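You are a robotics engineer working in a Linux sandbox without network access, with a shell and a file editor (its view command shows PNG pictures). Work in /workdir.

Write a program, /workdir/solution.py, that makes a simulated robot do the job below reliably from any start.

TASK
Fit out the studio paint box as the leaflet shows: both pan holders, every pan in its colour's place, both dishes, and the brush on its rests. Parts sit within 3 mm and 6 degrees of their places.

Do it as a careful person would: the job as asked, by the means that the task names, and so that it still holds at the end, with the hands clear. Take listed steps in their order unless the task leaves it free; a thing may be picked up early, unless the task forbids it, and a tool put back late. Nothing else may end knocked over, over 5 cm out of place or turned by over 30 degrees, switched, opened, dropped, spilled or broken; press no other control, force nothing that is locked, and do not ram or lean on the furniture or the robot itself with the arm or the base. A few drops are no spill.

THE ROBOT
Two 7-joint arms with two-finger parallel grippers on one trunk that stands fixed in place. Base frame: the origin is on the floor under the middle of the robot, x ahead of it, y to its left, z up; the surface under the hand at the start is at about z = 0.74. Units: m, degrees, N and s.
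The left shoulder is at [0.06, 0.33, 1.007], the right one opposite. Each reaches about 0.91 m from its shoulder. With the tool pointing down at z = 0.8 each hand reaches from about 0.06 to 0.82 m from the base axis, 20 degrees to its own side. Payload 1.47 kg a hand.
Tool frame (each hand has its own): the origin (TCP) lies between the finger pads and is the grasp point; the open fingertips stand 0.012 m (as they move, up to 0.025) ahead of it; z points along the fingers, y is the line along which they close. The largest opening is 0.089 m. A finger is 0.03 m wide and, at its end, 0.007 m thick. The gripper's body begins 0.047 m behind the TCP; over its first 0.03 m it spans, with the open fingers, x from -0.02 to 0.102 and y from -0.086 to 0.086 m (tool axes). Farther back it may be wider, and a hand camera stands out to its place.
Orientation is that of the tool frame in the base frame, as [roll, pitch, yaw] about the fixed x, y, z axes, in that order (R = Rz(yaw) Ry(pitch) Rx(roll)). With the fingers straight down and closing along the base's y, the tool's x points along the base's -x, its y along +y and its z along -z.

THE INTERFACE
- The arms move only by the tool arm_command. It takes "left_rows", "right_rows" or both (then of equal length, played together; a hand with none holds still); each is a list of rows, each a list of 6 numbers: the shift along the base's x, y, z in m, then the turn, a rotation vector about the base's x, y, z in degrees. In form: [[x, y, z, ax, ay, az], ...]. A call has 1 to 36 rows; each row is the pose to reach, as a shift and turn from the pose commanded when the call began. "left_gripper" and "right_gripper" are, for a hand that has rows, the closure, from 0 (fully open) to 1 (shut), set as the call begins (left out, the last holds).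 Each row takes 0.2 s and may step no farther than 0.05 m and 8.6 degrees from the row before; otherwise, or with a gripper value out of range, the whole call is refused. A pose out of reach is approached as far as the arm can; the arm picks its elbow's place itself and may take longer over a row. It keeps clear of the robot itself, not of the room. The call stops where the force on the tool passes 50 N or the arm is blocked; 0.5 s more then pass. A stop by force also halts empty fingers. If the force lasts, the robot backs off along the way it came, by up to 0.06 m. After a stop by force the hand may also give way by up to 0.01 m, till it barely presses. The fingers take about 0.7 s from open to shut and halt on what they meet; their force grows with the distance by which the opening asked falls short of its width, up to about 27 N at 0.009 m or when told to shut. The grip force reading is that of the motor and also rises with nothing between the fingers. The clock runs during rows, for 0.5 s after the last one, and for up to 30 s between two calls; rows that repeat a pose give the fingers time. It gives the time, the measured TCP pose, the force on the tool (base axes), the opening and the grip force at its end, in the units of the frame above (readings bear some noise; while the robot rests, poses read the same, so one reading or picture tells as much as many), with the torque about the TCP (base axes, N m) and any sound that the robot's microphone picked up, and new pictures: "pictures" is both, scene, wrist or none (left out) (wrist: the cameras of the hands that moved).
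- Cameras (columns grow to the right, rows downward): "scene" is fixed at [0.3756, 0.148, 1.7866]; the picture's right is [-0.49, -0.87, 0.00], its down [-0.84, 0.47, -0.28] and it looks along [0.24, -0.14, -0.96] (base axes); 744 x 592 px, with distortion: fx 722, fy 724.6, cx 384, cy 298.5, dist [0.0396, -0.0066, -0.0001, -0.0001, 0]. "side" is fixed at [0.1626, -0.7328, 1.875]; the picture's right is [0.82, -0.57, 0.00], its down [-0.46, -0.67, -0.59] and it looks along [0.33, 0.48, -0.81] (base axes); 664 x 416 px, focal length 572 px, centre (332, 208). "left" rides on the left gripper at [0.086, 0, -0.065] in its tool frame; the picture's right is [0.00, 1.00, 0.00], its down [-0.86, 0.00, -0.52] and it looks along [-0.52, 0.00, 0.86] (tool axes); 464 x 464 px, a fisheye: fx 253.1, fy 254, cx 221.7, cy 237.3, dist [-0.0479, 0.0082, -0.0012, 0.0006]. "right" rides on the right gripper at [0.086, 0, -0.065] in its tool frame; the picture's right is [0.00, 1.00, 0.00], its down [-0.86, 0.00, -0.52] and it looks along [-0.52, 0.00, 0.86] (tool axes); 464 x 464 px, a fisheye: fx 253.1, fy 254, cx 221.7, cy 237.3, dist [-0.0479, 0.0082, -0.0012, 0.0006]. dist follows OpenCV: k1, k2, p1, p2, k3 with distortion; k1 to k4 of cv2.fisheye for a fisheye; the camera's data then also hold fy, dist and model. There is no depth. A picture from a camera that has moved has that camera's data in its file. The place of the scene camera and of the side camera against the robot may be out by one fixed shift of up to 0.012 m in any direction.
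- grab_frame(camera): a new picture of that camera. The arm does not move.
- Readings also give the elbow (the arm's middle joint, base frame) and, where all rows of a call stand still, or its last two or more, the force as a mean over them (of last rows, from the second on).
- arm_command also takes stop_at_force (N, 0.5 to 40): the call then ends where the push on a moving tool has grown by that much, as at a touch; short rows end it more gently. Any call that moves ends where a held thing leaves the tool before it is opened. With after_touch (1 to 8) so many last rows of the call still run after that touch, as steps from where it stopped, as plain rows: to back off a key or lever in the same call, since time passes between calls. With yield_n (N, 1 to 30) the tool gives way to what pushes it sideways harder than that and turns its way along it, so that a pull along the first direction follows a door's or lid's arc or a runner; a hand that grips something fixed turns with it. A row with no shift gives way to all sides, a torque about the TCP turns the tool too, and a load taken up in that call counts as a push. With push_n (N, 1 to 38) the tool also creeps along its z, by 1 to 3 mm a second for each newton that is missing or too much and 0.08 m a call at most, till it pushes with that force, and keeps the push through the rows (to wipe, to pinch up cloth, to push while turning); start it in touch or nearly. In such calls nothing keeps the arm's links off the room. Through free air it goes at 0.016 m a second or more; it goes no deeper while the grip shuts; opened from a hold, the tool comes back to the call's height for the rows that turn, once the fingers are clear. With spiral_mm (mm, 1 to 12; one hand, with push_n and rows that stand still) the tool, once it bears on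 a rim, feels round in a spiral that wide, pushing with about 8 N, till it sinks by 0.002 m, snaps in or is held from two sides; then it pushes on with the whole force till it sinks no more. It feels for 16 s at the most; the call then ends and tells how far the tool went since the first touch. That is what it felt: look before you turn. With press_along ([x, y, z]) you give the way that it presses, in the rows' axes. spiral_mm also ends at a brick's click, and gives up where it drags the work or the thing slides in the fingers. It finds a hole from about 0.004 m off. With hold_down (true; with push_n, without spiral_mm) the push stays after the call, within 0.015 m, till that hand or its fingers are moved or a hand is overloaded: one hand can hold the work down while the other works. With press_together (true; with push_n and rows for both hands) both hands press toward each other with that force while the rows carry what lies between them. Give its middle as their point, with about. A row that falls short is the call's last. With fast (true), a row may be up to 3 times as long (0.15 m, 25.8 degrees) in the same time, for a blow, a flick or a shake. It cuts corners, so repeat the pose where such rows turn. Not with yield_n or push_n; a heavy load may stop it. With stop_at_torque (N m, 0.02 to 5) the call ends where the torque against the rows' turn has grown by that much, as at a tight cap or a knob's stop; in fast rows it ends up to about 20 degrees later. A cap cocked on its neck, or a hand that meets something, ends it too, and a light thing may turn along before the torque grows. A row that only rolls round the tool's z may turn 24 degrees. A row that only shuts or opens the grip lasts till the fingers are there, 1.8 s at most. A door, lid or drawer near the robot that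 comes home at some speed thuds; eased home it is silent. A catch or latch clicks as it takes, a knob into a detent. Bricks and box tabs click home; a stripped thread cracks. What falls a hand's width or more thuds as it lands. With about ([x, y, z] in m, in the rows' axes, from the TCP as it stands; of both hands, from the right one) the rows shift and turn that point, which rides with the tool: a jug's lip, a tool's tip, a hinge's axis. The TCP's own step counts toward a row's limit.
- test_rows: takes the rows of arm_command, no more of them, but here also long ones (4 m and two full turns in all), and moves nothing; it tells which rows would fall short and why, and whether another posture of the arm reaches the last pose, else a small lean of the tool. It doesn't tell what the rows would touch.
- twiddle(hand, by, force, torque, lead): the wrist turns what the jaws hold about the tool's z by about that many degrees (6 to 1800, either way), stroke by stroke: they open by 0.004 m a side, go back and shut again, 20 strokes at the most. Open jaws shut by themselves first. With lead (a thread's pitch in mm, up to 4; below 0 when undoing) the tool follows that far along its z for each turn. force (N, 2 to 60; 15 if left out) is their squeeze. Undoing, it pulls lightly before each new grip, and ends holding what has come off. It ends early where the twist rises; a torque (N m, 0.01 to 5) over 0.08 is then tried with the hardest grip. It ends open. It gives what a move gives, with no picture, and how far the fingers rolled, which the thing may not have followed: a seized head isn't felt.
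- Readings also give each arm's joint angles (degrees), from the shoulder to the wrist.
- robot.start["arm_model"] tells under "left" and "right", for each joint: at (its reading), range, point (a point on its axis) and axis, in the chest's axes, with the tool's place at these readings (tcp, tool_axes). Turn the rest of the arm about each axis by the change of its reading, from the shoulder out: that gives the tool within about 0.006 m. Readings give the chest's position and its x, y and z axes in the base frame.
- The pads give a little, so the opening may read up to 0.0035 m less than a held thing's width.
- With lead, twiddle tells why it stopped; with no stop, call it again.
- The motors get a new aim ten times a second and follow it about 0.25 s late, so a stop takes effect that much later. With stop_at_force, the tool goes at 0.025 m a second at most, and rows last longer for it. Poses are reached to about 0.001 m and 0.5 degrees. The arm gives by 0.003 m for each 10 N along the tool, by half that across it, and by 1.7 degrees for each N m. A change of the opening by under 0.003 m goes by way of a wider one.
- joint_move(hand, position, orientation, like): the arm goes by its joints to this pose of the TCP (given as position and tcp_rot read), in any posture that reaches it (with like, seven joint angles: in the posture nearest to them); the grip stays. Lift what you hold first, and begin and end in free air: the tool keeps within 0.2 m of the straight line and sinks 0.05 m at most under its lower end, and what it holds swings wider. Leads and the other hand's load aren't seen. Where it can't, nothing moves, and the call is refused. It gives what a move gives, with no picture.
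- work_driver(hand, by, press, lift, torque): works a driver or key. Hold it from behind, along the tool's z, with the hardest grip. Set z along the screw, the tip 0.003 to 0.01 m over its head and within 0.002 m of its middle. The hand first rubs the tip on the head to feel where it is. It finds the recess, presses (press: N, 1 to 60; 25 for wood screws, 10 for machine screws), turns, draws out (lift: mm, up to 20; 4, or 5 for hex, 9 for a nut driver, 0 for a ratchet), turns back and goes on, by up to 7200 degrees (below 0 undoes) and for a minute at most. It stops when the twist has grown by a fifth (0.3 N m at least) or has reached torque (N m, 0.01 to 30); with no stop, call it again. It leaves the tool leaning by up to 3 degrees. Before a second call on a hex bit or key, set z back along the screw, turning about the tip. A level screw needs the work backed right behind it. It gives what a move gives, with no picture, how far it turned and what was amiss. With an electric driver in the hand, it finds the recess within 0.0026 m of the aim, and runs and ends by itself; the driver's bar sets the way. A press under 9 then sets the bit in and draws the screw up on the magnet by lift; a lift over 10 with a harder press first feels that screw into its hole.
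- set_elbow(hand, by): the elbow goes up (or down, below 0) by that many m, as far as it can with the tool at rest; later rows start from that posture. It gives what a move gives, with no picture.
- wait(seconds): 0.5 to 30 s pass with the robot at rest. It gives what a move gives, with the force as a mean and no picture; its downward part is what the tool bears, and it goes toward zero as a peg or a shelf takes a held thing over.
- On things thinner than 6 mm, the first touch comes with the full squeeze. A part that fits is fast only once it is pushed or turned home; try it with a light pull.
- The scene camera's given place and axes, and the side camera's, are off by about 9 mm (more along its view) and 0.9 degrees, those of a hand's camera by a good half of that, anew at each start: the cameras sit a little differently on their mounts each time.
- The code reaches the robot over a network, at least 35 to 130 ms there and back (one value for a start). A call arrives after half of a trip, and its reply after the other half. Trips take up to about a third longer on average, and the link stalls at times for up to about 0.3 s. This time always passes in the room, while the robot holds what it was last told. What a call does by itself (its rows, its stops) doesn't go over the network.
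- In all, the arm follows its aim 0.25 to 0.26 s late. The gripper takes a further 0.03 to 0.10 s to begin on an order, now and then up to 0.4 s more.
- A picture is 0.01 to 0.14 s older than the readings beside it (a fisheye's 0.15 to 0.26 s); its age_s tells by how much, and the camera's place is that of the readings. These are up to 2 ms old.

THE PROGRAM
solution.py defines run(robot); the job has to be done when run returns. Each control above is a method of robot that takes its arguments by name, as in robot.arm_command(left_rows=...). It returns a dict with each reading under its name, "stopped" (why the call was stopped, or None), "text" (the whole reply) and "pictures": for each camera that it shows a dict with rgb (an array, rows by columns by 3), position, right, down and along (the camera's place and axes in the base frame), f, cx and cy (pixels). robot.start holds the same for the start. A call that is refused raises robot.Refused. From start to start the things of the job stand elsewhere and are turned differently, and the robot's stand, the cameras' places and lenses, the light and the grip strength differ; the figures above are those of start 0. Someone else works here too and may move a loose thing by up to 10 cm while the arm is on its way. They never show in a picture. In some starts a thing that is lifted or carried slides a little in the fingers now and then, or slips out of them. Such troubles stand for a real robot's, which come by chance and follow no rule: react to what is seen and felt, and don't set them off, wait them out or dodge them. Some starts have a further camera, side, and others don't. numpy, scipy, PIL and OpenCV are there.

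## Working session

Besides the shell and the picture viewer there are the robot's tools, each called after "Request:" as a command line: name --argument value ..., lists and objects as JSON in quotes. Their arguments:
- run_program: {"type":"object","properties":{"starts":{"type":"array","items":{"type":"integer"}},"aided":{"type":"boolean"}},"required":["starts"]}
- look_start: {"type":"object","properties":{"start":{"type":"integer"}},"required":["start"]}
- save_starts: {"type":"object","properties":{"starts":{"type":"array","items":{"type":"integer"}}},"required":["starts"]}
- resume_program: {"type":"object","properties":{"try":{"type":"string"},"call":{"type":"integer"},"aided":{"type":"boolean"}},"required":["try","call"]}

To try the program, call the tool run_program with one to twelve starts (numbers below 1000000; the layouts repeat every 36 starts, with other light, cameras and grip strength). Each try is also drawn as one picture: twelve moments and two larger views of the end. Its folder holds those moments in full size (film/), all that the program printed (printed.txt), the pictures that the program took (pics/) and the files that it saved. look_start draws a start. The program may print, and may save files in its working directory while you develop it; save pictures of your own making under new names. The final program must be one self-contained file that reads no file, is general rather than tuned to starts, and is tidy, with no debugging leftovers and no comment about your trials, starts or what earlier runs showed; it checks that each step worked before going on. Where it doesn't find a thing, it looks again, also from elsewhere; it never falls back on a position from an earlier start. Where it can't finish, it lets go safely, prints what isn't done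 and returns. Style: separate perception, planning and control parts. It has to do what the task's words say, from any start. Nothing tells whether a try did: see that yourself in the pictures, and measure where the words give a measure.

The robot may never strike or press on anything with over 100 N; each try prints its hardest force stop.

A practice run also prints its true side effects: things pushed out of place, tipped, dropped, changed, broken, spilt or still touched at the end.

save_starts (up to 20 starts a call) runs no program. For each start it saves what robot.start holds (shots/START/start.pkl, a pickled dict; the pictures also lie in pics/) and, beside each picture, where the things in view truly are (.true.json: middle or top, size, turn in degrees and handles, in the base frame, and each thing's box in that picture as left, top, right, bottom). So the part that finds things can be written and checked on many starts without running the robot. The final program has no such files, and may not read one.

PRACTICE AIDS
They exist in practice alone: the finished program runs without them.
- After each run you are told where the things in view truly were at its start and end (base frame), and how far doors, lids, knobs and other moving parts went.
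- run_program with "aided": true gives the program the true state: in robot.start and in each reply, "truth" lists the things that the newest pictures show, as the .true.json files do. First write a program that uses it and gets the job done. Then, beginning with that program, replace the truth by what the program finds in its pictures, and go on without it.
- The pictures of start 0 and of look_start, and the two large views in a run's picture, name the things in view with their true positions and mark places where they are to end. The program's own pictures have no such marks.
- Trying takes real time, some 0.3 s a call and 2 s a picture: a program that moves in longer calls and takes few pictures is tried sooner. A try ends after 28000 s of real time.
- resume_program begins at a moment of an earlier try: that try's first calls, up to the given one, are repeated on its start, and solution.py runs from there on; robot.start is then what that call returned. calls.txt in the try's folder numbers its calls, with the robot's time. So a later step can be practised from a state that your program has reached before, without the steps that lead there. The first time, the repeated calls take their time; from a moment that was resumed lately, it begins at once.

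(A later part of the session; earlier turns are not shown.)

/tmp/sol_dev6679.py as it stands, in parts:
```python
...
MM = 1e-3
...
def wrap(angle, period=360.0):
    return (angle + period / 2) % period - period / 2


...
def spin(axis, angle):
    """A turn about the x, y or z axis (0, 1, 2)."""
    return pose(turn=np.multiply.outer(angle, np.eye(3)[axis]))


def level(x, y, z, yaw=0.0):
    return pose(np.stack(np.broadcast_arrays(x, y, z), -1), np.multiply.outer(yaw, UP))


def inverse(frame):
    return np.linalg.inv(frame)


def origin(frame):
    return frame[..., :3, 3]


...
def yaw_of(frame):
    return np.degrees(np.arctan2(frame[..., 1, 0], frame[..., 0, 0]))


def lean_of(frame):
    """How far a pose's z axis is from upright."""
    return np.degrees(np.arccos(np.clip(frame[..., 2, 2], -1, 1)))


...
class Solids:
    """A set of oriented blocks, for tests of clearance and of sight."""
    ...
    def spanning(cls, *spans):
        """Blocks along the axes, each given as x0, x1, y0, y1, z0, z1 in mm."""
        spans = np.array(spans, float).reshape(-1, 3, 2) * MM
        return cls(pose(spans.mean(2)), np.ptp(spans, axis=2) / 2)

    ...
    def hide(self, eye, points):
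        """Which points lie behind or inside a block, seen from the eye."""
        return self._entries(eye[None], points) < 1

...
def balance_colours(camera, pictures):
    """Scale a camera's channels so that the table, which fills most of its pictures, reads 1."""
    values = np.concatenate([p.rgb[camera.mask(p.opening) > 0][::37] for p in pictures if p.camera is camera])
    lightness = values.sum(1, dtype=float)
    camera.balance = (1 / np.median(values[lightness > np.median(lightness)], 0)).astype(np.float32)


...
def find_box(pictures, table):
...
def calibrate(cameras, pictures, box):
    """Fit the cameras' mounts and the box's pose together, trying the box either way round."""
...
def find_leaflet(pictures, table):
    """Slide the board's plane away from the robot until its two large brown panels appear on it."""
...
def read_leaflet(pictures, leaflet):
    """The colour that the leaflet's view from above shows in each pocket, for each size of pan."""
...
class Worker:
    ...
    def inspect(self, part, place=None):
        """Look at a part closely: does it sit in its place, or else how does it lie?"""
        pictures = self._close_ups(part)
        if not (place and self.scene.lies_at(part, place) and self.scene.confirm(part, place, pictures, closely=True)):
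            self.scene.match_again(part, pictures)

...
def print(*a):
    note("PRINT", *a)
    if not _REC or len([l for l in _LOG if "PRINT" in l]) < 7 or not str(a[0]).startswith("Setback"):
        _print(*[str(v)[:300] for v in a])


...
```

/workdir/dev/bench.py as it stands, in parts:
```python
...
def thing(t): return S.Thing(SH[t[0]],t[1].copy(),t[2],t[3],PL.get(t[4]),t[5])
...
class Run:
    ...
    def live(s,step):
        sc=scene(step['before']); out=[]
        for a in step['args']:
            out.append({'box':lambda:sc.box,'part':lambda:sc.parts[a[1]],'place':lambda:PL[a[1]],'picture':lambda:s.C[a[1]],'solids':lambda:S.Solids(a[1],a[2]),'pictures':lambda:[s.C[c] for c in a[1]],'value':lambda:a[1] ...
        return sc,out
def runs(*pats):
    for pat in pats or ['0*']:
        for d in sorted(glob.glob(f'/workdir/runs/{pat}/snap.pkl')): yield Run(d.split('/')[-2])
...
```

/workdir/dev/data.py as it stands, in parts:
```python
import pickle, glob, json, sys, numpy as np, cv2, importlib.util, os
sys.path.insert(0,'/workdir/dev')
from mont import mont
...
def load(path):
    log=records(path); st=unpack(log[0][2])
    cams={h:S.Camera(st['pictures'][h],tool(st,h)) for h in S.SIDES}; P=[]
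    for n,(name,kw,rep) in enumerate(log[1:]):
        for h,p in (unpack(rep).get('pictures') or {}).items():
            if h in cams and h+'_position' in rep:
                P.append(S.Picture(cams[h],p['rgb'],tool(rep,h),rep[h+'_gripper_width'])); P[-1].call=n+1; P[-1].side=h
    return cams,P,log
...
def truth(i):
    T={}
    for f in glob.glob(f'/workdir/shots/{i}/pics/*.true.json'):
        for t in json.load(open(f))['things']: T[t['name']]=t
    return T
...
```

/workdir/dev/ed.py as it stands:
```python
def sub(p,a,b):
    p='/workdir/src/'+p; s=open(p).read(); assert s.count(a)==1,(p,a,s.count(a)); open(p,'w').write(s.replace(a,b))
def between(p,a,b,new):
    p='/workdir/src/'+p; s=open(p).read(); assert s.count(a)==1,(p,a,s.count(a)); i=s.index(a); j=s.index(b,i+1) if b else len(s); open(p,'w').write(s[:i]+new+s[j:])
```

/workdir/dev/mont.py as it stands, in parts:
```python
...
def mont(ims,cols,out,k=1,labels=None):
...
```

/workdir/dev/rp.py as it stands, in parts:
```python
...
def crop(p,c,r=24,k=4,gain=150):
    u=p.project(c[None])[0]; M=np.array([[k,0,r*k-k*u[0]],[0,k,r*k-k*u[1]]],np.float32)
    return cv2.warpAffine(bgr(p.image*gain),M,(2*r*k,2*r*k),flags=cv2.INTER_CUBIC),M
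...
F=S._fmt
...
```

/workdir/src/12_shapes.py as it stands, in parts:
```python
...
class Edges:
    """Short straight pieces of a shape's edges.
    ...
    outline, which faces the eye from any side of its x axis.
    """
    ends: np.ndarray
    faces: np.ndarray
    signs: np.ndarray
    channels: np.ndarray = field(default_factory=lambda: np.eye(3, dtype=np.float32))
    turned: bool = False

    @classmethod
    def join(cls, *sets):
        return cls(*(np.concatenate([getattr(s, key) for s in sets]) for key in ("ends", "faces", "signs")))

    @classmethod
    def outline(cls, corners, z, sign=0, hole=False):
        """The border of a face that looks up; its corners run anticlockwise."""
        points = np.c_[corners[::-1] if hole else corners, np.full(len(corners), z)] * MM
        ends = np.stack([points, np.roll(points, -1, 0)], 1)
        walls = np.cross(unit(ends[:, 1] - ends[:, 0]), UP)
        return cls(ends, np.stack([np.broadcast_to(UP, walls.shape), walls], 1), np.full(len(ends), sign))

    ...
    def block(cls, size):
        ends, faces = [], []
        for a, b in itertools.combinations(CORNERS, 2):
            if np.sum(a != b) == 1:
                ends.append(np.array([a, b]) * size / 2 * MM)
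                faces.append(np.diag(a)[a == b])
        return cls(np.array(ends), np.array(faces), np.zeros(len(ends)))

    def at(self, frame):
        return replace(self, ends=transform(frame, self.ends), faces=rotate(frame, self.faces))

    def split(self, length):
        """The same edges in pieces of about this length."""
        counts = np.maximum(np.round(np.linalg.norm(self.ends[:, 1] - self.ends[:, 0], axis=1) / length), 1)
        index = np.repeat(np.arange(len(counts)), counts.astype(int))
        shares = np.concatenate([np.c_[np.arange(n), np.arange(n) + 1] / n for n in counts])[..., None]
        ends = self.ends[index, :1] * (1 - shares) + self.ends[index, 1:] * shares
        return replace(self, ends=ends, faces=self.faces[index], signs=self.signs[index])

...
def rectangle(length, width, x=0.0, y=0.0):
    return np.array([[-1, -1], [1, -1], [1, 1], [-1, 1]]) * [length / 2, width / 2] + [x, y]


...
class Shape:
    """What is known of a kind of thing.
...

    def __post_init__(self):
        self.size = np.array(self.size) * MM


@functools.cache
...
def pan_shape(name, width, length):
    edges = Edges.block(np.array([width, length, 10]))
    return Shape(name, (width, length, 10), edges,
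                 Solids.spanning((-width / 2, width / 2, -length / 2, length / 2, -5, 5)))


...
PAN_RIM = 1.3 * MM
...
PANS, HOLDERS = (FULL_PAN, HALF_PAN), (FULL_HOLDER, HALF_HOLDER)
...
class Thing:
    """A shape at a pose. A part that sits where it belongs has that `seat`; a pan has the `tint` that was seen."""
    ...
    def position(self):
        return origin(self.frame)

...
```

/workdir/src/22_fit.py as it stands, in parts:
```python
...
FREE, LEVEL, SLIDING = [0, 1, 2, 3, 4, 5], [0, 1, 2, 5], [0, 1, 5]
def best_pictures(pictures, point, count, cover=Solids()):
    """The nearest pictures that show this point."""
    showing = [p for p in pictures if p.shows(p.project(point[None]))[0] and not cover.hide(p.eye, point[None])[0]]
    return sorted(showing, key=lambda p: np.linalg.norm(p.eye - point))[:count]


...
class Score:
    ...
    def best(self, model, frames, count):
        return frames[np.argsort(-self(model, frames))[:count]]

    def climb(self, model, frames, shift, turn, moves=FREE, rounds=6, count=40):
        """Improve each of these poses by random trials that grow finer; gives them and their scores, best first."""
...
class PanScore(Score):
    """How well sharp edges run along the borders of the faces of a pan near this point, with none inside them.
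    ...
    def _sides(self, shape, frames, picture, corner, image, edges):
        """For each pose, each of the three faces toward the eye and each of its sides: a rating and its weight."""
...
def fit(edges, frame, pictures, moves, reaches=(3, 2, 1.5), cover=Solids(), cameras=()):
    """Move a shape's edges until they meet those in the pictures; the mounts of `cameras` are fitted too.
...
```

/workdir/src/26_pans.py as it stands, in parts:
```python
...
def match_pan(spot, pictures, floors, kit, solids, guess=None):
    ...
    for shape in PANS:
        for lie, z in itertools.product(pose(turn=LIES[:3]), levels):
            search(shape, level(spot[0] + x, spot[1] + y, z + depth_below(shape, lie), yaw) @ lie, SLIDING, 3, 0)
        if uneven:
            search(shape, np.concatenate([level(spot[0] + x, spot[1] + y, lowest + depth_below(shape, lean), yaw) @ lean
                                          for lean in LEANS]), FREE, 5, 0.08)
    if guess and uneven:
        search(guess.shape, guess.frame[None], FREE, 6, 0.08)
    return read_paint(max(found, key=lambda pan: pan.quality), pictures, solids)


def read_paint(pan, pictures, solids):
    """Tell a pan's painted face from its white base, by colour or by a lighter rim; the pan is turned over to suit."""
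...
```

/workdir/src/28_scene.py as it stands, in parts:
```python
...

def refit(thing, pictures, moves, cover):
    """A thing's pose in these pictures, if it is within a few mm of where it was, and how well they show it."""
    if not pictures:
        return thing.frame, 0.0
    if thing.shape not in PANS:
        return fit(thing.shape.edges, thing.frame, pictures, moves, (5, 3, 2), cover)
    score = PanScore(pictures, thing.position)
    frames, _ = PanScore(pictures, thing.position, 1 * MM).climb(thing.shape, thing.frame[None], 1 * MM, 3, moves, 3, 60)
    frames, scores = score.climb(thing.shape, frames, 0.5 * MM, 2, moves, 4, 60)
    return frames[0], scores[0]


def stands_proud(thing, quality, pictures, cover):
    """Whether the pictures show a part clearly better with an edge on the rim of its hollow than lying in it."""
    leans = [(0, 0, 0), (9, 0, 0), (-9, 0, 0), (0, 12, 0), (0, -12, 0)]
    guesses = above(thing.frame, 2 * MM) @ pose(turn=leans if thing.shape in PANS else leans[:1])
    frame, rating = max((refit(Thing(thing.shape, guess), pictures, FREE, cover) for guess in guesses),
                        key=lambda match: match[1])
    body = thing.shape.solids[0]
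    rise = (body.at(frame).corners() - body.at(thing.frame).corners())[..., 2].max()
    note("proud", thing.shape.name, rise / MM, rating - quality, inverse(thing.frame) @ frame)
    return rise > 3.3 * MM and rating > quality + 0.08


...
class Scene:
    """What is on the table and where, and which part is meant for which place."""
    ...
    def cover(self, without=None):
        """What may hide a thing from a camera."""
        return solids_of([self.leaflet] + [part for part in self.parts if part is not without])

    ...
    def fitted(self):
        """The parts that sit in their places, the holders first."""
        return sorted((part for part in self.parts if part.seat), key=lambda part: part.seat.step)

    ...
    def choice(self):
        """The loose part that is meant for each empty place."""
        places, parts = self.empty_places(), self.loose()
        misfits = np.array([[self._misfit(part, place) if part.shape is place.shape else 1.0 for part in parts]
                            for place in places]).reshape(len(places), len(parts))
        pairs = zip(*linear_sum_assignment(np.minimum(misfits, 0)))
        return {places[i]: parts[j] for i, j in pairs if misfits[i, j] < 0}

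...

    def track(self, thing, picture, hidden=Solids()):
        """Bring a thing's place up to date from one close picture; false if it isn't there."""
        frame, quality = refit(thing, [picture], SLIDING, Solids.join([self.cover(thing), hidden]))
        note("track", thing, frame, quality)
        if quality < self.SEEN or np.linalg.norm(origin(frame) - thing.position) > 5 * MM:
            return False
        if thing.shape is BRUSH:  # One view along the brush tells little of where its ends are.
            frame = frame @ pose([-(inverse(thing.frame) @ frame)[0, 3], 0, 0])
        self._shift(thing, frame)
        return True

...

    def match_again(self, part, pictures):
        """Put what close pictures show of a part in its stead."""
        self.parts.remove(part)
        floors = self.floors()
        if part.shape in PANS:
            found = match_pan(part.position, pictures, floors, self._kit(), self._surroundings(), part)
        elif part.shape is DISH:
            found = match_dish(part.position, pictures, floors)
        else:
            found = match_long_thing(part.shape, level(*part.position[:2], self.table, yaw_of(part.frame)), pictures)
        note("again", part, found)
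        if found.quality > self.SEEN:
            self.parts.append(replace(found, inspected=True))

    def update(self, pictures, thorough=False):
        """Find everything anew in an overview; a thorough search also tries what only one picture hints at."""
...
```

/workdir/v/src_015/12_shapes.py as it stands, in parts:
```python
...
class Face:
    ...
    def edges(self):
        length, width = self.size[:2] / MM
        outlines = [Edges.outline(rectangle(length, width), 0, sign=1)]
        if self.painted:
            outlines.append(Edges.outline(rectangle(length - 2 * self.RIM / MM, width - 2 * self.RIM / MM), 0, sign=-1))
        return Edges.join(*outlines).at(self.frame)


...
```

```bash
cd /workdir && python3 - <<'E'
import sys; sys.path.insert(0,'/workdir/dev')
from ed import *
sub('12_shapes.py','''    edges = Edges.block(np.array([width, length, 10]))
    return Shape(name, (width, length, 10), edges,
                 Solids.spanning((-width / 2, width / 2, -length / 2, length / 2, -5, 5)))''',
'''    paint = Edges.outline(rectangle(width - 2 * PAN_RIM / MM, length - 2 * PAN_RIM / MM), 5.05, sign=-1)
    return Shape(name, (width, length, 10), paint,
                 Solids.spanning((-width / 2, width / 2, -length / 2, length / 2, -5, 5)))''')
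sub('28_scene.py','''        frame, quality = refit(thing, [picture], SLIDING, Solids.join([self.cover(thing), hidden]))
''','''        frame, quality = refit(self._as_filled(thing), [picture], SLIDING, Solids.join([self.cover(thing), hidden]))
''')
sub('28_scene.py','''    def track(self''','''    def _as_filled(self, thing):
        """A holder together with the pans in it, whose edges stand in for those of the pockets."""
        pans = [part.shape.edges.at(inverse(thing.frame) @ part.frame) for part in self.fitted()
                if thing.seat and part.seat.within is thing.seat]
        return replace(thing, shape=replace(thing.shape, edges=Edges.join(thing.shape.edges, *pans))) if pans else thing

    def track(self''')
sub('12_shapes.py','''
    def __post_init__(self):
        self.size = np.array(self.size) * MM
''','''
    def __post_init__(self):
        self.size = np.array(self.size) * MM
''')
E
grep -n "Shape(" src/*.py | cut -c1-120; cat dev/t16.py | head -40
```

```text
src/12_shapes.py:98:    return Shape(name, (width, length, 10), paint,
src/12_shapes.py:112:    return Shape(name, (200, width, 8), edges.split(25 * MM), solids)
src/12_shapes.py:119:    return Shape("dish", (54, 54, 22), edges, bands, period=1.0)
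src/12_shapes.py:130:    return Shape("brush", (96, 10, 10), edges, Solids.spanning((-49, 51, -5, 5, -5, 5)), period=360
src/12_shapes.py:146:    return Shape("box", (232, 168, 18), edges.split(16 * MM), solids)
src/12_shapes.py:155:    return Shape("leaflet", (420, 297, 0), edges.split(20 * MM).at(LEAFLET_SLOPE), solids)
src/12_shapes.py:168:MAT = Shape("mat", (230, 230, 9), Edges.block(np.array([230, 230, 9])).split(20 * MM),
src/12_shapes.py:170:STRIP = Shape("strip", (8, 86, 10), Edges.block(np.array([8, 86, 10])).split(20 * MM),
src/12_shapes.py:172:CRADLE = Shape("cradle", (50, 17, 12), Edges.join(*[Edges.outline(rectangle(6, 17, x), 10) for x in
# offline: scene + planning of every part on the recorded surveys
from t2 import *
def scene_of(i):
    cams,P,box,T=prep(i); L=S.find_leaflet(P,box.position[2]-.018)
    sc=S.Scene(box,L,S.read_leaflet(P,L)); sc.update(P); return sc,P
def job_of(i):
    class R:
        start=pickle.load(open(f'/workdir/shots/{i}/start.pkl','rb'))
    return S.Job(R)
if __name__=='__main__':
  for i in map(int,sys.argv[1:]):
    job=job_of(i); t=time.process_time(); job.worker.scene,P=scene_of(i); sc=job.scene; t1=time.process_time()
    ch=sc.choice(); print('##',i,'missing',[p.name for p in S.PLACES if p not in ch],'extra',[S._fmt(p) for p in sc.parts if p not in ch.values()],'%.0fs'%(t1-t))
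    for pl in S.PLACES:
        if pl not in ch: continue
        part=ch[pl]; t=time.process_time(); m=job._plan(part,pl); dt=time.process_time()-t
        if not m or not m.place or m.cost>1.0 or dt>1.5: print('  ',pl.name,S._fmt(m) if m else 'NONE '+S._fmt(part),'%.1fs'%dt)
        if m and not m.place:
            part.frame=S.level(*S.origin(m.goal)[:2],sc.table+part.shape.size[2]/2,S.yaw_of(m.goal)); m=job._plan(part,pl)
            if not m or not m.place or m.cost>1: print('      then',S._fmt(m))
        part.frame=sc.target(pl); part.seat=pl
```

```bash
cd /workdir && python3 - <<'E'
import sys; sys.path.insert(0,'/workdir/dev')
from ed import *
between('28_scene.py','    def _as_filled','    def track(self','')
sub('28_scene.py','''        frame, quality = refit(self._as_filled(thing), [picture], SLIDING, Solids.join([self.cover(thing), hidden]))
''','''        pans = [part for part in self.fitted() if thing.seat and part.seat.within is thing.seat]
        frame, quality = refit(thing, [picture], SLIDING, Solids.join([self.cover(thing), hidden]), pans)
''')
between('28_scene.py','def refit','def stands_proud','''def refit(thing, pictures, moves, cover, contents=()):
    """A thing's pose in these pictures, if it is within a few mm of where it was, and how well they show it.

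    The edges of its `contents` stand in for those that they hide.
    """
    if not pictures:
        return thing.frame, 0.0
    if thing.shape not in PANS:
        edges = Edges.join(thing.shape.edges, *[c.shape.edges.at(inverse(thing.frame) @ c.frame) for c in contents])
        return fit(edges, thing.frame, pictures, moves, (5, 3, 2), cover)
    rough, fine = PanScore(pictures, thing.position, 1 * MM), PanScore(pictures, thing.position)
    frames, _ = rough.climb(thing.shape, thing.frame[None], 1 * MM, 3, moves, rounds=3, count=60)
    frames, scores = fine.climb(thing.shape, frames, 0.5 * MM, 2, moves, rounds=4, count=60)
    return frames[0], scores[0]


''')
sub('12_shapes.py','''    @classmethod
    def join(cls, *sets):
        return cls(*(np.concatenate([getattr(s, key) for s in sets]) for key in ("ends", "faces", "signs")))
''','''    def join(self, *others):
        return replace(self, **{key: np.concatenate([getattr(edges, key) for edges in (self, *others)])
                                for key in ("ends", "faces", "signs")})
''')
E
cat > dev/t33.py <<'E'
# base tracking: size of corrections
from bench import *
v=[]
for R in runs(*sys.argv[1:]):
    for st in R.steps:
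        if st['kind']=='track':
            sc,a=R.live(st); th=a[0]
            if th.shape not in S.HOLDERS or not th.seat: continue
            f0=th.frame.copy(); old=thing(st['after']['parts'][st['args'][0][1]]).frame
            ok=sc.track(*a); d=S.origin(S.inverse(f0)@th.frame)*1e3; e=S.origin(S.inverse(f0)@old)*1e3; v.append(np.r_[d[:2],e[:2]])
            if np.abs(v[-1]).max()>1.5 or not ok: print(R.start,st['call'],ok,v[-1].round(1))
print(np.std(v,0),np.quantile(np.abs(v),.95,axis=0))
E
cat > dev/t34.py <<'E'
# first survey of each start against the truth
from bench import *
def surveys():
    for a in sys.argv[1:]:
        path=f'/workdir/runs/{a}' if 'start' in a else f'/workdir/data/start{a}'; i=int(a.split('start')[-1])
        cache=f'/workdir/v/cal_{a}.pkl'; cams,P,log=load(path); P=P[:30]
        if os.path.exists(cache):
            m,box,L=pickle.load(open(cache,'rb')); box,L=thing(box),thing(L)
            for k in cams: cams[k].mount,cams[k].balance=m[k]
        else:
            for c in cams.values(): S.balance_colours(c,P[:18])
            box=S.find_box(P[:18],.74); S.calibrate(list(cams.values()),P,box); L=S.find_leaflet(P,box.position[2]-.018)
            pickle.dump(({k:(c.mount,c.balance) for k,c in cams.items()},*[(t.shape.name,t.frame,t.quality,None,None,False) for t in (box,L)]),open(cache,'wb'))
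        yield i,S.Scene(box,L,S.read_leaflet(P,L)),P
if __name__=='__main__':
    E=[];Q=[]
    for i,sc,P in surveys():
        t=time.process_time(); keep=[]; o=S.apart_from_each_other
        sc.update(P); t=time.process_time()-t; T=truth(i%36); ch={id(p):k for k,p in sc.choice().items()}; out=[]
        pans=[p for p in sc.parts if p.shape in S.PANS]; names=[n for n in T if n.endswith('pan')]
        for n in names:
            c=np.array(T[n]['centre']); p=min(pans,key=lambda p:np.linalg.norm(p.position-c)); d=(p.position-c)*1e3
            if np.linalg.norm(d[:2])>4: out.append(f'MISSED {n} {c} tilt {T[n]["tilt"]}'); continue
            pans.remove(p); dy=S.wrap(S.yaw_of(p.frame)-T[n]['yaw'],180); lean=S.lean_of(p.frame)
            if T[n]['tilt']==0: E.append([*d,dy]); Q.append(p.quality)
            if p.quality<.55 or abs(lean-T[n]['tilt'])>6 or (T[n]['tilt']==0 and abs(dy)>4) or np.abs(d).max()>2.8 or not n.endswith(p.shape.name) or id(p) not in ch: out.append(f'{n} tilt {T[n]["tilt"]} dy {dy:.0f} {F(p)}')
        print('##',i,'%.0fs'%t,'missing',[p.name for p in S.PLACES if p not in ch.values()],' '.join((ch[id(p)].name[-1] if id(p) in ch else 'X')+(':l%.0f q%.2f'%(S.lean_of(p.frame),p.quality) if id(p) in ch else F(p)) for p in pans),*['\n    '+o for o in out],flush=True)
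    print(np.mean(E,0).round(2),np.std(E,0).round(2),np.quantile(Q,[0,.05,.5]).round(2))
E
cd dev; grep start ../v/snap.log | tail -2; python3 t33.py > ../v/o1.txt & python3 t34.py 0 3 4 6 7 8 9 11 14 16 19 21 22 26 29; wait; cat ../v/o1.txt
```

```text
015_start16 120 545 546
015_start14 111 505 506
## 0 13s missing [] 7:l0 q0.65 8:l90 q0.61
## 3 17s missing [] 8:l0 q1.05 7:l0 q0.66 
    green half pan tilt 0 dy 2 <half pan 834.8,-308.7,744.3 y68 l0 q0.53>
0 137 True [-1.6  0.  -1.6 -0. ]
0 165 True [1.3 0.2 4.  0.3]
0 173 True [-2.8 -0.2 -2.8 -0.1]
14 146 True [0.5 1.8 0.6 1.8]
[0.5098618  0.37903904 0.58679835 0.37696893] [1.00778583 0.69267269 1.03185262 0.68965764]Traceback (most recent call last):
  File "/workdir/dev/t34.py", line 22, in <module>
    c=np.array(T[n]['centre']); p=min(pans,key=lambda p:np.linalg.norm(p.position-c)); d=(p.position-c)*1e3
                                  ~~~^^^^^^^^^^^^^^^^^^^^^^^^^^^^^^^^^^^^^^^^^^^^^^^^
ValueError: min() iterable argument is empty
```

```bash
cd /workdir/dev; ps aux | grep snap | head; cat ../v/snap.log | tail -5; python3 - <<'E'
import sys; sys.argv=['x','4']
from t34 import *
for i,sc,P in surveys():
    print(len(P),F(sc.box),F(sc.leaflet)); sc.update(P); print(F(sc))
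E
cat t2.py | head -20
```

```text
agent     6458  0.0  0.0   3660  2356 ?        S    02:56   0:00 xargs -P2 -I{} python3 dev/snap.py {} v/src_015
agent     6768  0.0  0.0   4320  2684 ?        S    03:10   0:00 grep snap
Setback: the half pan is not where it was seen.
Setback: the half pan is not where it was seen.
Setback: the half pan is not where it was seen.
Setback: the half pan is not where it was seen.
015_start26 110 496 497
30 <box 702.6,611.6,795.6 y6 l0 q0.21> <leaflet 819.2,-30.0,777.6 y-90 l0 q0.36>

   brush <brush 784.0,-307.8,767.6 y90 l0 q0.76>
   - <strip 235.3,203.4,780.5 y10 l0 q0.48>
   - <strip 307.4,-302.8,810.6 y-1 l19 q0.53>
   - <mat 687.9,220.7,782.1 y86 l0 q0.18>
   - <mat 686.7,-327.2,782.1 y-0 l0 q0.30>
   - <box 702.6,611.6,795.6 y6 l0 q0.21>
   - <leaflet 819.2,-30.0,777.6 y-90 l0 q0.36>
   missing ['full pan holder', 'half pan holder', 'full pan 1', 'full pan 2', 'full pan 3', 'full pan 4', 'full pan 5', 'full pan 6', 'full pan 7', 'half pan 1', 'half pan 2', 'half pan 3', 'half pan 4', 'half pan 5', 'half pan 6', 'half pan 7', 'half pan 8', 'dish 1', 'dish 2'] clutter 176
from data import *
import time
def ids(): return sorted(int(d[19:]) for d in glob.glob('/workdir/data/start*'))
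def prep(i,verbose=False):
    cams,P,log=load(surveydir(i)); T=truth(i)
    for c in cams.values(): S.balance_colours(c,P)
    t=time.time(); m0=[c.mount for c in cams.values()]
    box=S.find_box(P[:9]+P[15:24],0.74); b0=box.frame; q0=box.quality
    S.calibrate(list(cams.values()),P,box)
    tb=T['studio paint box']
    if verbose: print(i,'first',np.round((S.origin(b0)-tb['centre'])[:2]*1000,1),round(S.wrap(S.yaw_of(b0)-tb['yaw'])),round(q0,2),'cal',np.round((box.position-tb['centre'])*1000,1),round(S.wrap(S.yaw_of(box.frame)-tb['yaw']),1),round(box.quality,2),
      [np.round(np.r_[S.origin(S.inverse(a)@c.mount)*1000,S.turn_of(S.inverse(a)@c.mount)],1).tolist() for a,c in zip(m0,cams.values())],'%.1fs'%(time.time()-t))
    return cams,P,box,T
if __name__=='__main__':
    for i in ids(): prep(i,True)
```

```bash
cd /workdir/dev; rm ../v/cal_*.pkl; sed -i "s/            for c in cams.values(): S.balance_colours(c,P\[:18\])/            W=P[:18] if 'start' in a else P[:9]+P[15:24]\n            for c in cams.values(): S.balance_colours(c,W)/; s/box=S.find_box(P\[:18\],.74)/box=S.find_box(W,.74)/" t34.py; python3 t34.py 0 3 4 6 7 8 9 11 14 16 19 21 22 26 29 > ../v/o1.txt &  python3 t34.py 011_start1 011_start2 011_start5 011_start13 011_start21 015_start0 015_start4 015_start8 015_start9 015_start14 015_start16 015_start22 015_start26; wait; cat ../v/o1.txt
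```

```text
## 1 17s missing [] 7:l90 q0.79 8:l0 q0.79
## 2 18s missing [] 8:l0 q0.97 7:l0 q0.71
## 5 18s missing ['dish 1'] 7:l0 q0.83 8:l0 q0.79
## 13 15s missing [] 8:l0 q0.84 7:l0 q0.67
## 21 17s missing [] 7:l0 q0.66 8:l0 q0.65 
    red full pan tilt 0 dy 0 <full pan 471.4,246.1,744.1 y71 l0 q0.49> 
    green full pan tilt 90 dy 1 <full pan 640.9,392.0,748.6 y91 l90 q0.47> 
    gold half pan tilt 0 dy 1 <half pan 477.2,-379.2,744.1 y144 l0 q0.43> 
    green half pan tilt 0 dy 1 <half pan 345.5,-284.2,744.1 y122 l0 q0.44> 
    teal half pan tilt 0 dy 1 <half pan 732.1,-124.8,744.1 y144 l0 q0.55>
## 0 14s missing [] 7:l0 q0.64 8:l90 q0.62
## 4 15s missing [] 7:l0 q0.83 8:l0 q0.78
## 8 19s missing [] 8:l0 q0.86 7:l0 q0.85
## 9 17s missing [] 8:l0 q0.88 2:l26 q0.60 
    gold half pan tilt 0 dy 1 <half pan 640.8,-437.0,744.7 y93 l0 q0.49>
## 14 15s missing [] 7:l0 q0.75 8:l90 q0.66 
    orange full pan tilt 0 dy -2 <full pan 760.5,175.1,753.4 y15 l0 q0.53>
## 16 14s missing [] 8:l0 q0.92 7:l0 q0.63
## 22 15s missing [] 8:l0 q0.94 7:l44 q0.49 
    gold half pan tilt 36 dy 2 <half pan 765.0,-235.5,748.5 y80 l37 q0.48>
## 26 18s missing [] 8:l0 q0.68 7:l0 q0.56 
    purple full pan tilt 21 dy 4 <full pan 669.3,336.9,750.5 y145 l32 q0.75>
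[ 0.26  0.13 -0.92  0.18] [0.46 0.47 0.3  0.95] [0.43 0.57 0.8 ]
## 0 12s missing [] 7:l0 q0.65 8:l90 q0.61
## 3 18s missing [] 8:l0 q1.04 7:l0 q0.67 
    green half pan tilt 0 dy 2 <half pan 834.9,-308.6,744.2 y68 l0 q0.53>
## 4 14s missing [] 8:l0 q0.91 7:l0 q0.79
## 6 15s missing ['half pan 2'] 7:l0 q0.64 3:l0 q0.39 8:l0 q0.33 
    yellow full pan tilt 0 dy 1 <full pan 831.3,334.7,744.1 y73 l0 q0.54> 
    purple full pan tilt 0 dy 1 <full pan 771.3,256.3,744.1 y97 l0 q0.47> 
    MISSED gold half pan [ 0.774 -0.281  0.745] tilt 0 
    MISSED brown half pan [ 0.674 -0.162  0.754] tilt 0 
    green half pan tilt 0 dy 2 <half pan 531.7,-237.0,753.1 y16 l0 q0.52> 
    teal half pan tilt 0 dy -0 <half pan 429.7,-391.5,744.1 y134 l0 q0.50>
## 7 16s missing [] 8:l0 q0.84 7:l0 q0.79 
    purple full pan tilt 21 dy -3 <full pan 728.5,438.2,749.3 y42 l27 q0.73> 
    gold half pan tilt 0 dy 0 <half pan 795.5,-311.1,752.7 y90 l0 q0.49> 
    teal half pan tilt 0 dy -1 <half pan 610.9,-321.8,752.7 y44 l0 q0.53>
## 8 20s missing [] 7:l0 q0.83 8:l0 q0.77
## 9 16s missing [] 8:l0 q0.93 2:l28 q0.60
## 11 17s missing [] 8:l0 q0.84 7:l0 q0.77 
    blue full pan tilt 20 dy 0 <full pan 733.2,82.7,750.0 y139 l29 q0.94>
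## 14 16s missing [] 7:l0 q0.84 8:l90 q0.54
## 16 15s missing [] 8:l0 q0.92 7:l0 q0.57 
    teal half pan tilt 0 dy 0 <half pan 769.8,-485.1,753.1 y49 l0 q0.47>
## 19 18s missing [] 7:l90 q0.71 8:l0 q0.57 
    orange full pan tilt 0 dy -2 <full pan 441.8,559.0,743.7 y121 l0 q0.53> 
    gold half pan tilt 0 dy 1 <half pan 744.6,-68.5,752.7 y51 l0 q0.44> 
    green half pan tilt 0 dy -1 <half pan 391.8,-124.1,743.7 y135 l0 q0.47>
## 21 19s missing [] 8:l0 q0.72 7:l0 q0.54 
    green half pan tilt 0 dy -3 <half pan 344.8,-284.6,743.9 y118 l0 q0.45>
## 22 18s missing ['half pan 2'] 8:l0 q0.90 7:l46 q0.36 
    MISSED gold half pan [ 0.765 -0.235  0.749] tilt 36
## 26 16s missing [] 7:l0 q0.71 8:l0 q0.66 
    purple full pan tilt 21 dy 2 <full pan 667.7,337.0,750.5 y143 l28 q0.73> 
    green half pan tilt 0 dy 1 <half pan 354.8,-290.3,743.9 y78 l0 q0.51>
## 29 18s missing [] 7:l0 q0.71 8:l0 q0.68
[ 0.13  0.17 -1.01  0.27] [0.47 0.48 0.2  0.92] [0.44 0.53 0.79]
```

```bash
cd /workdir/dev; cat > t35.py <<'E'
import sys; sys.argv=['x','6','19','21','22']
from t34 import *
np.set_printoptions(precision=2,suppress=True,linewidth=200)
want={6:['gold half pan','brown half pan','purple full pan'],19:['gold half pan'],21:['green half pan'],22:['gold half pan']}
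ims=[];lab=[]
for i,sc,P in surveys():
    T=truth(i)
    for n in want[i]:
        t=T[n]; sh=S.HALF_PAN if 'half' in n else S.FULL_PAN; fr=S.level(*(np.array(t['centre'])-[0,0,.001]),t['yaw'])
        views=S.best_pictures(P,S.origin(fr),5)
        if t['tilt']: fr=fr@S.spin(1,np.array([36,-36])); fr=S.PanScore(views,S.origin(fr[0]),1.5e-3).best(sh,fr,1)[0]
        fr,q=S.refit(S.Thing(sh,fr),views,S.FREE if t['tilt'] else S.SLIDING,None); sc_=S.PanScore(views,S.origin(fr)); print(i,n,'%.2f'%q,F(fr))
        for v in sc_.views:
            r,w=sc_._sides(sh,fr[None].astype(np.float32),*v); print('   ',r[0,2],w[0,:,0],'d%.2f'%np.linalg.norm(v[0].eye-S.origin(fr)),'other %.2f'%((r*w)[0,:2].sum()/(w[0,:2].sum()+1e-9)))
            im,M=crop(v[0],S.origin(fr),r=20,k=5,gain=170); ims.append(im.copy()); lab.append(f'{i} {n}')
        for _ in range(5-len(views)): ims.append(ims[-1]*0); lab.append('')
mont(ims,5,'/workdir/v/a.png',labels=lab)
E
python3 t35.py
```

```text
6 gold half pan 0.30 [774.4 -281.1 744.0|0.0 0.0 138.8]
    [0.81 0.82 0.62 0.72] [0. 0. 1.] d0.25 other 0.00
    [0.   0.17 0.47 0.13] [0.07 0.11 1.  ] d0.29 other 0.12
    [0.16 0.22 0.32 0.26] [0.13 0.12 1.  ] d0.30 other 0.09
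    [0.67 0.6  0.28 0.31] [0.12 0.23 0.99] d0.33 other 0.21
    [-0.23  0.23  0.12  0.62] [0.41 0.   0.9 ] d0.34 other 0.05
6 brown half pan 0.42 [676.2 -164.1 753.0|0.0 0.0 122.9]
    [0.41 0.62 0.32 0.61] [0.07 0.   1.  ] d0.25 other 0.55
    [0.08 0.15 0.42 0.82] [0.   0.11 1.  ] d0.26 other 0.13
    [0.73 0.87 0.35 0.41] [0.4  0.   0.93] d0.27 other 0.49
    [0.58 1.18 0.58 0.64] [0.43 0.   0.87] d0.28 other 0.42
    [0.41 0.9  0.06 0.26] [0.44 0.03 0.7 ] d0.28 other 0.14
6 purple full pan 0.47 [771.4 256.4 744.0|0.0 0.0 -82.7]
    [1.01 1.27 1.1  0.88] [0. 0. 1.] d0.25 other 0.00
    [-0.36  0.37  0.07  0.06] [0.   0.18 1.  ] d0.28 other -0.15
    [0.94 1.03 1.18 1.37] [0.23 0.   1.  ] d0.28 other 0.24
    [-0.29  0.17  1.11  0.48] [0.16 0.2  0.97] d0.33 other -0.03
    [0.65 1.29 0.62 0.86] [0.42 0.   0.89] d0.34 other -0.13
19 gold half pan 0.55 [744.6 -68.5 753.0|-0.0 -0.0 -130.4]
    [1.15 1.29 0.86 0.95] [0. 0. 1.] d0.24 other 0.00
    [0.78 0.86 0.92 0.74] [0.08 0.01 1.  ] d0.27 other 0.23
    [0.45 0.53 0.28 0.52] [0.25 0.06 1.  ] d0.28 other -0.00
    [0.23 0.39 0.52 0.12] [0.   0.5  0.62] d0.32 other -0.36
    [0.41 1.26 0.57 0.69] [0.23 0.22 0.88] d0.33 other 0.22
21 green half pan 0.51 [345.5 -284.4 744.0|0.0 0.0 121.3]
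    [0.97 0.93 0.97 0.9 ] [0.01 0.13 1.  ] d0.28 other 0.34
    [0.62 0.85 0.16 1.04] [0.49 0.   0.77] d0.37 other 0.29
    [0.86 0.75 0.6  0.65] [0.15 0.35 0.79] d0.38 other 0.16
    [1.15 0.32 0.74 0.02] [0.   0.5  0.65] d0.43 other 0.01
    [ 1.08 -0.16  0.69  0.37] [0.02 0.5  0.38] d0.44 other -0.22
22 gold half pan 0.30 [763.9 -236.1 746.7|-10.4 15.0 77.5]
    [0.92 0.39 1.15 0.65] [0.24 0.   1.  ] d0.25 other 0.09
    [ 0.36  0.33  0.96 -0.14] [0. 0. 1.] d0.28 other 0.00
    [ 0.61 -0.46  1.15  0.47] [0.26 0.18 0.88] d0.29 other 0.15
    [ 0.48  0.44  1.13 -0.4 ] [0.   0.29 1.  ] d0.32 other -0.01
    [0.34 0.25 1.31 0.63] [0.5  0.   0.38] d0.35 other -0.27
```

View /workdir/v/a.png

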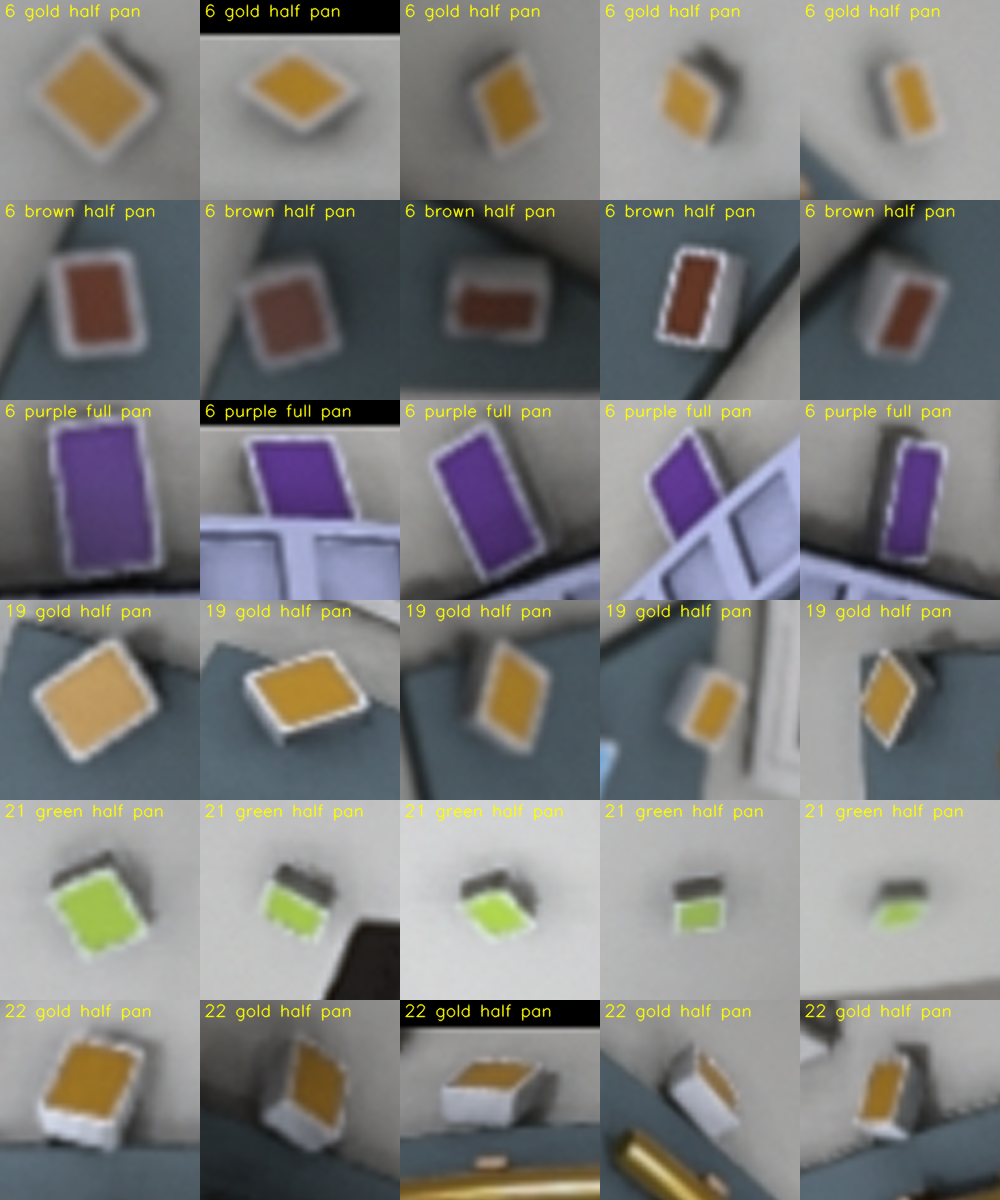

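```bash
cd /workdir/dev; cat > t36.py <<'E'
# cache candidates (views, shape, frame, label) for tuning the pan score
import sys
from t34 import *
import inspect
src=inspect.getsource(S.match_pan).replace('return read_paint(max(found, key=lambda pan: pan.quality), pictures, solids)','CANDS.append((views,middle,found[1:]))\n    return read_paint(max(found, key=lambda pan: pan.quality), pictures, solids)')
S.CANDS=[]; exec(src,S.__dict__)
def pack(views): return [(p.camera.__dict__|{'_masks':{}},cv2.imencode('.png',p.rgb)[1],p.tool,p.opening,id(p)) for p in views]
out=[];pics={}
def add(tag,views,mid,found,good):
    for p in views: pics.setdefault((tag,p.call),({k:v for k,v in p.camera.__dict__.items() if k!='_masks'},cv2.imencode('.png',p.rgb)[1],p.tool,p.opening,p.side))
    c=[]
    for f in found:
        g=min([gap(f.shape,f.frame,t.frame) for t in good if t.shape is f.shape]+[99])
        if g<1.0 or g>4: c.append((f.shape.name,f.frame,g<1.0))
    near=any(np.linalg.norm((t.position-mid)[:2])<.012 for t in good)
    out.append((tag,[p.call for p in views],mid,c,near))
if sys.argv[1]=='close':
    for R in runs('015*'):
        for st in R.steps:
            if st['kind']!='match_again': continue
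            sc,(part,P)=R.live(st)
            if part.shape not in S.PANS or part.position[0]>.98: continue
            S.CANDS.clear(); sc.match_again(part,P); views,mid,found=S.CANDS[0]; best=max(found,key=lambda f:f.quality) if found else None
            if best: add(R.name+'c',views,mid,found,[best] if best.quality>.45 and best.position[2]<.768 else [])
else:
  for i,sc,P in surveys():
    S.CANDS.clear(); sc.update(P); T=truth(i%36); good=[p for pl,p in sc.choice().items() if p.shape in S.PANS and pl.name[-1] in '78' and p.shape is S.HALF_PAN and p.quality>.45]
    for n,t in T.items():
        if n.endswith('pan'):
            c=np.array(t['centre'])-[0,0,.001]; sh=S.HALF_PAN if 'half' in n else S.FULL_PAN
            cand=[f for v,m,fs in S.CANDS for f in fs if f.shape is sh and np.linalg.norm(f.position-c)<.003 and abs(S.lean_of(f.frame)-t['tilt'])<12 and (t['tilt']>0 or S.lean_of(f.frame)<.1 and abs(S.wrap(S.yaw_of(f.frame)-t['yaw'],180))<5)]
            if cand: good.append(max(cand,key=lambda f:f.quality))
            else: print(i,'no candidate for',n,flush=True); good.append(S.Thing(sh,S.level(*c,t['yaw'])))
    for views,mid,found in S.CANDS: add(str(i),views,mid,found,good)
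pickle.dump((out,pics),open('/workdir/v/cands_%s.pkl'%sys.argv[1],'wb'))
E
(python3 t36.py 0 3 4 6 7 8 9 11; python3 t36.py close) & python3 t36.py 14 16 19 21 22 26 29 011_start1 011_start2; wait; ls -la ../v/cands*
```

```text
-rw-r--r-- 1 agent agent 63451966 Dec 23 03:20 ../v/cands_0.pkl
-rw-r--r-- 1 agent agent 72731511 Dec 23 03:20 ../v/cands_14.pkl
-rw-r--r-- 1 agent agent 70160076 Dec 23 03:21 ../v/cands_close.pkl
```

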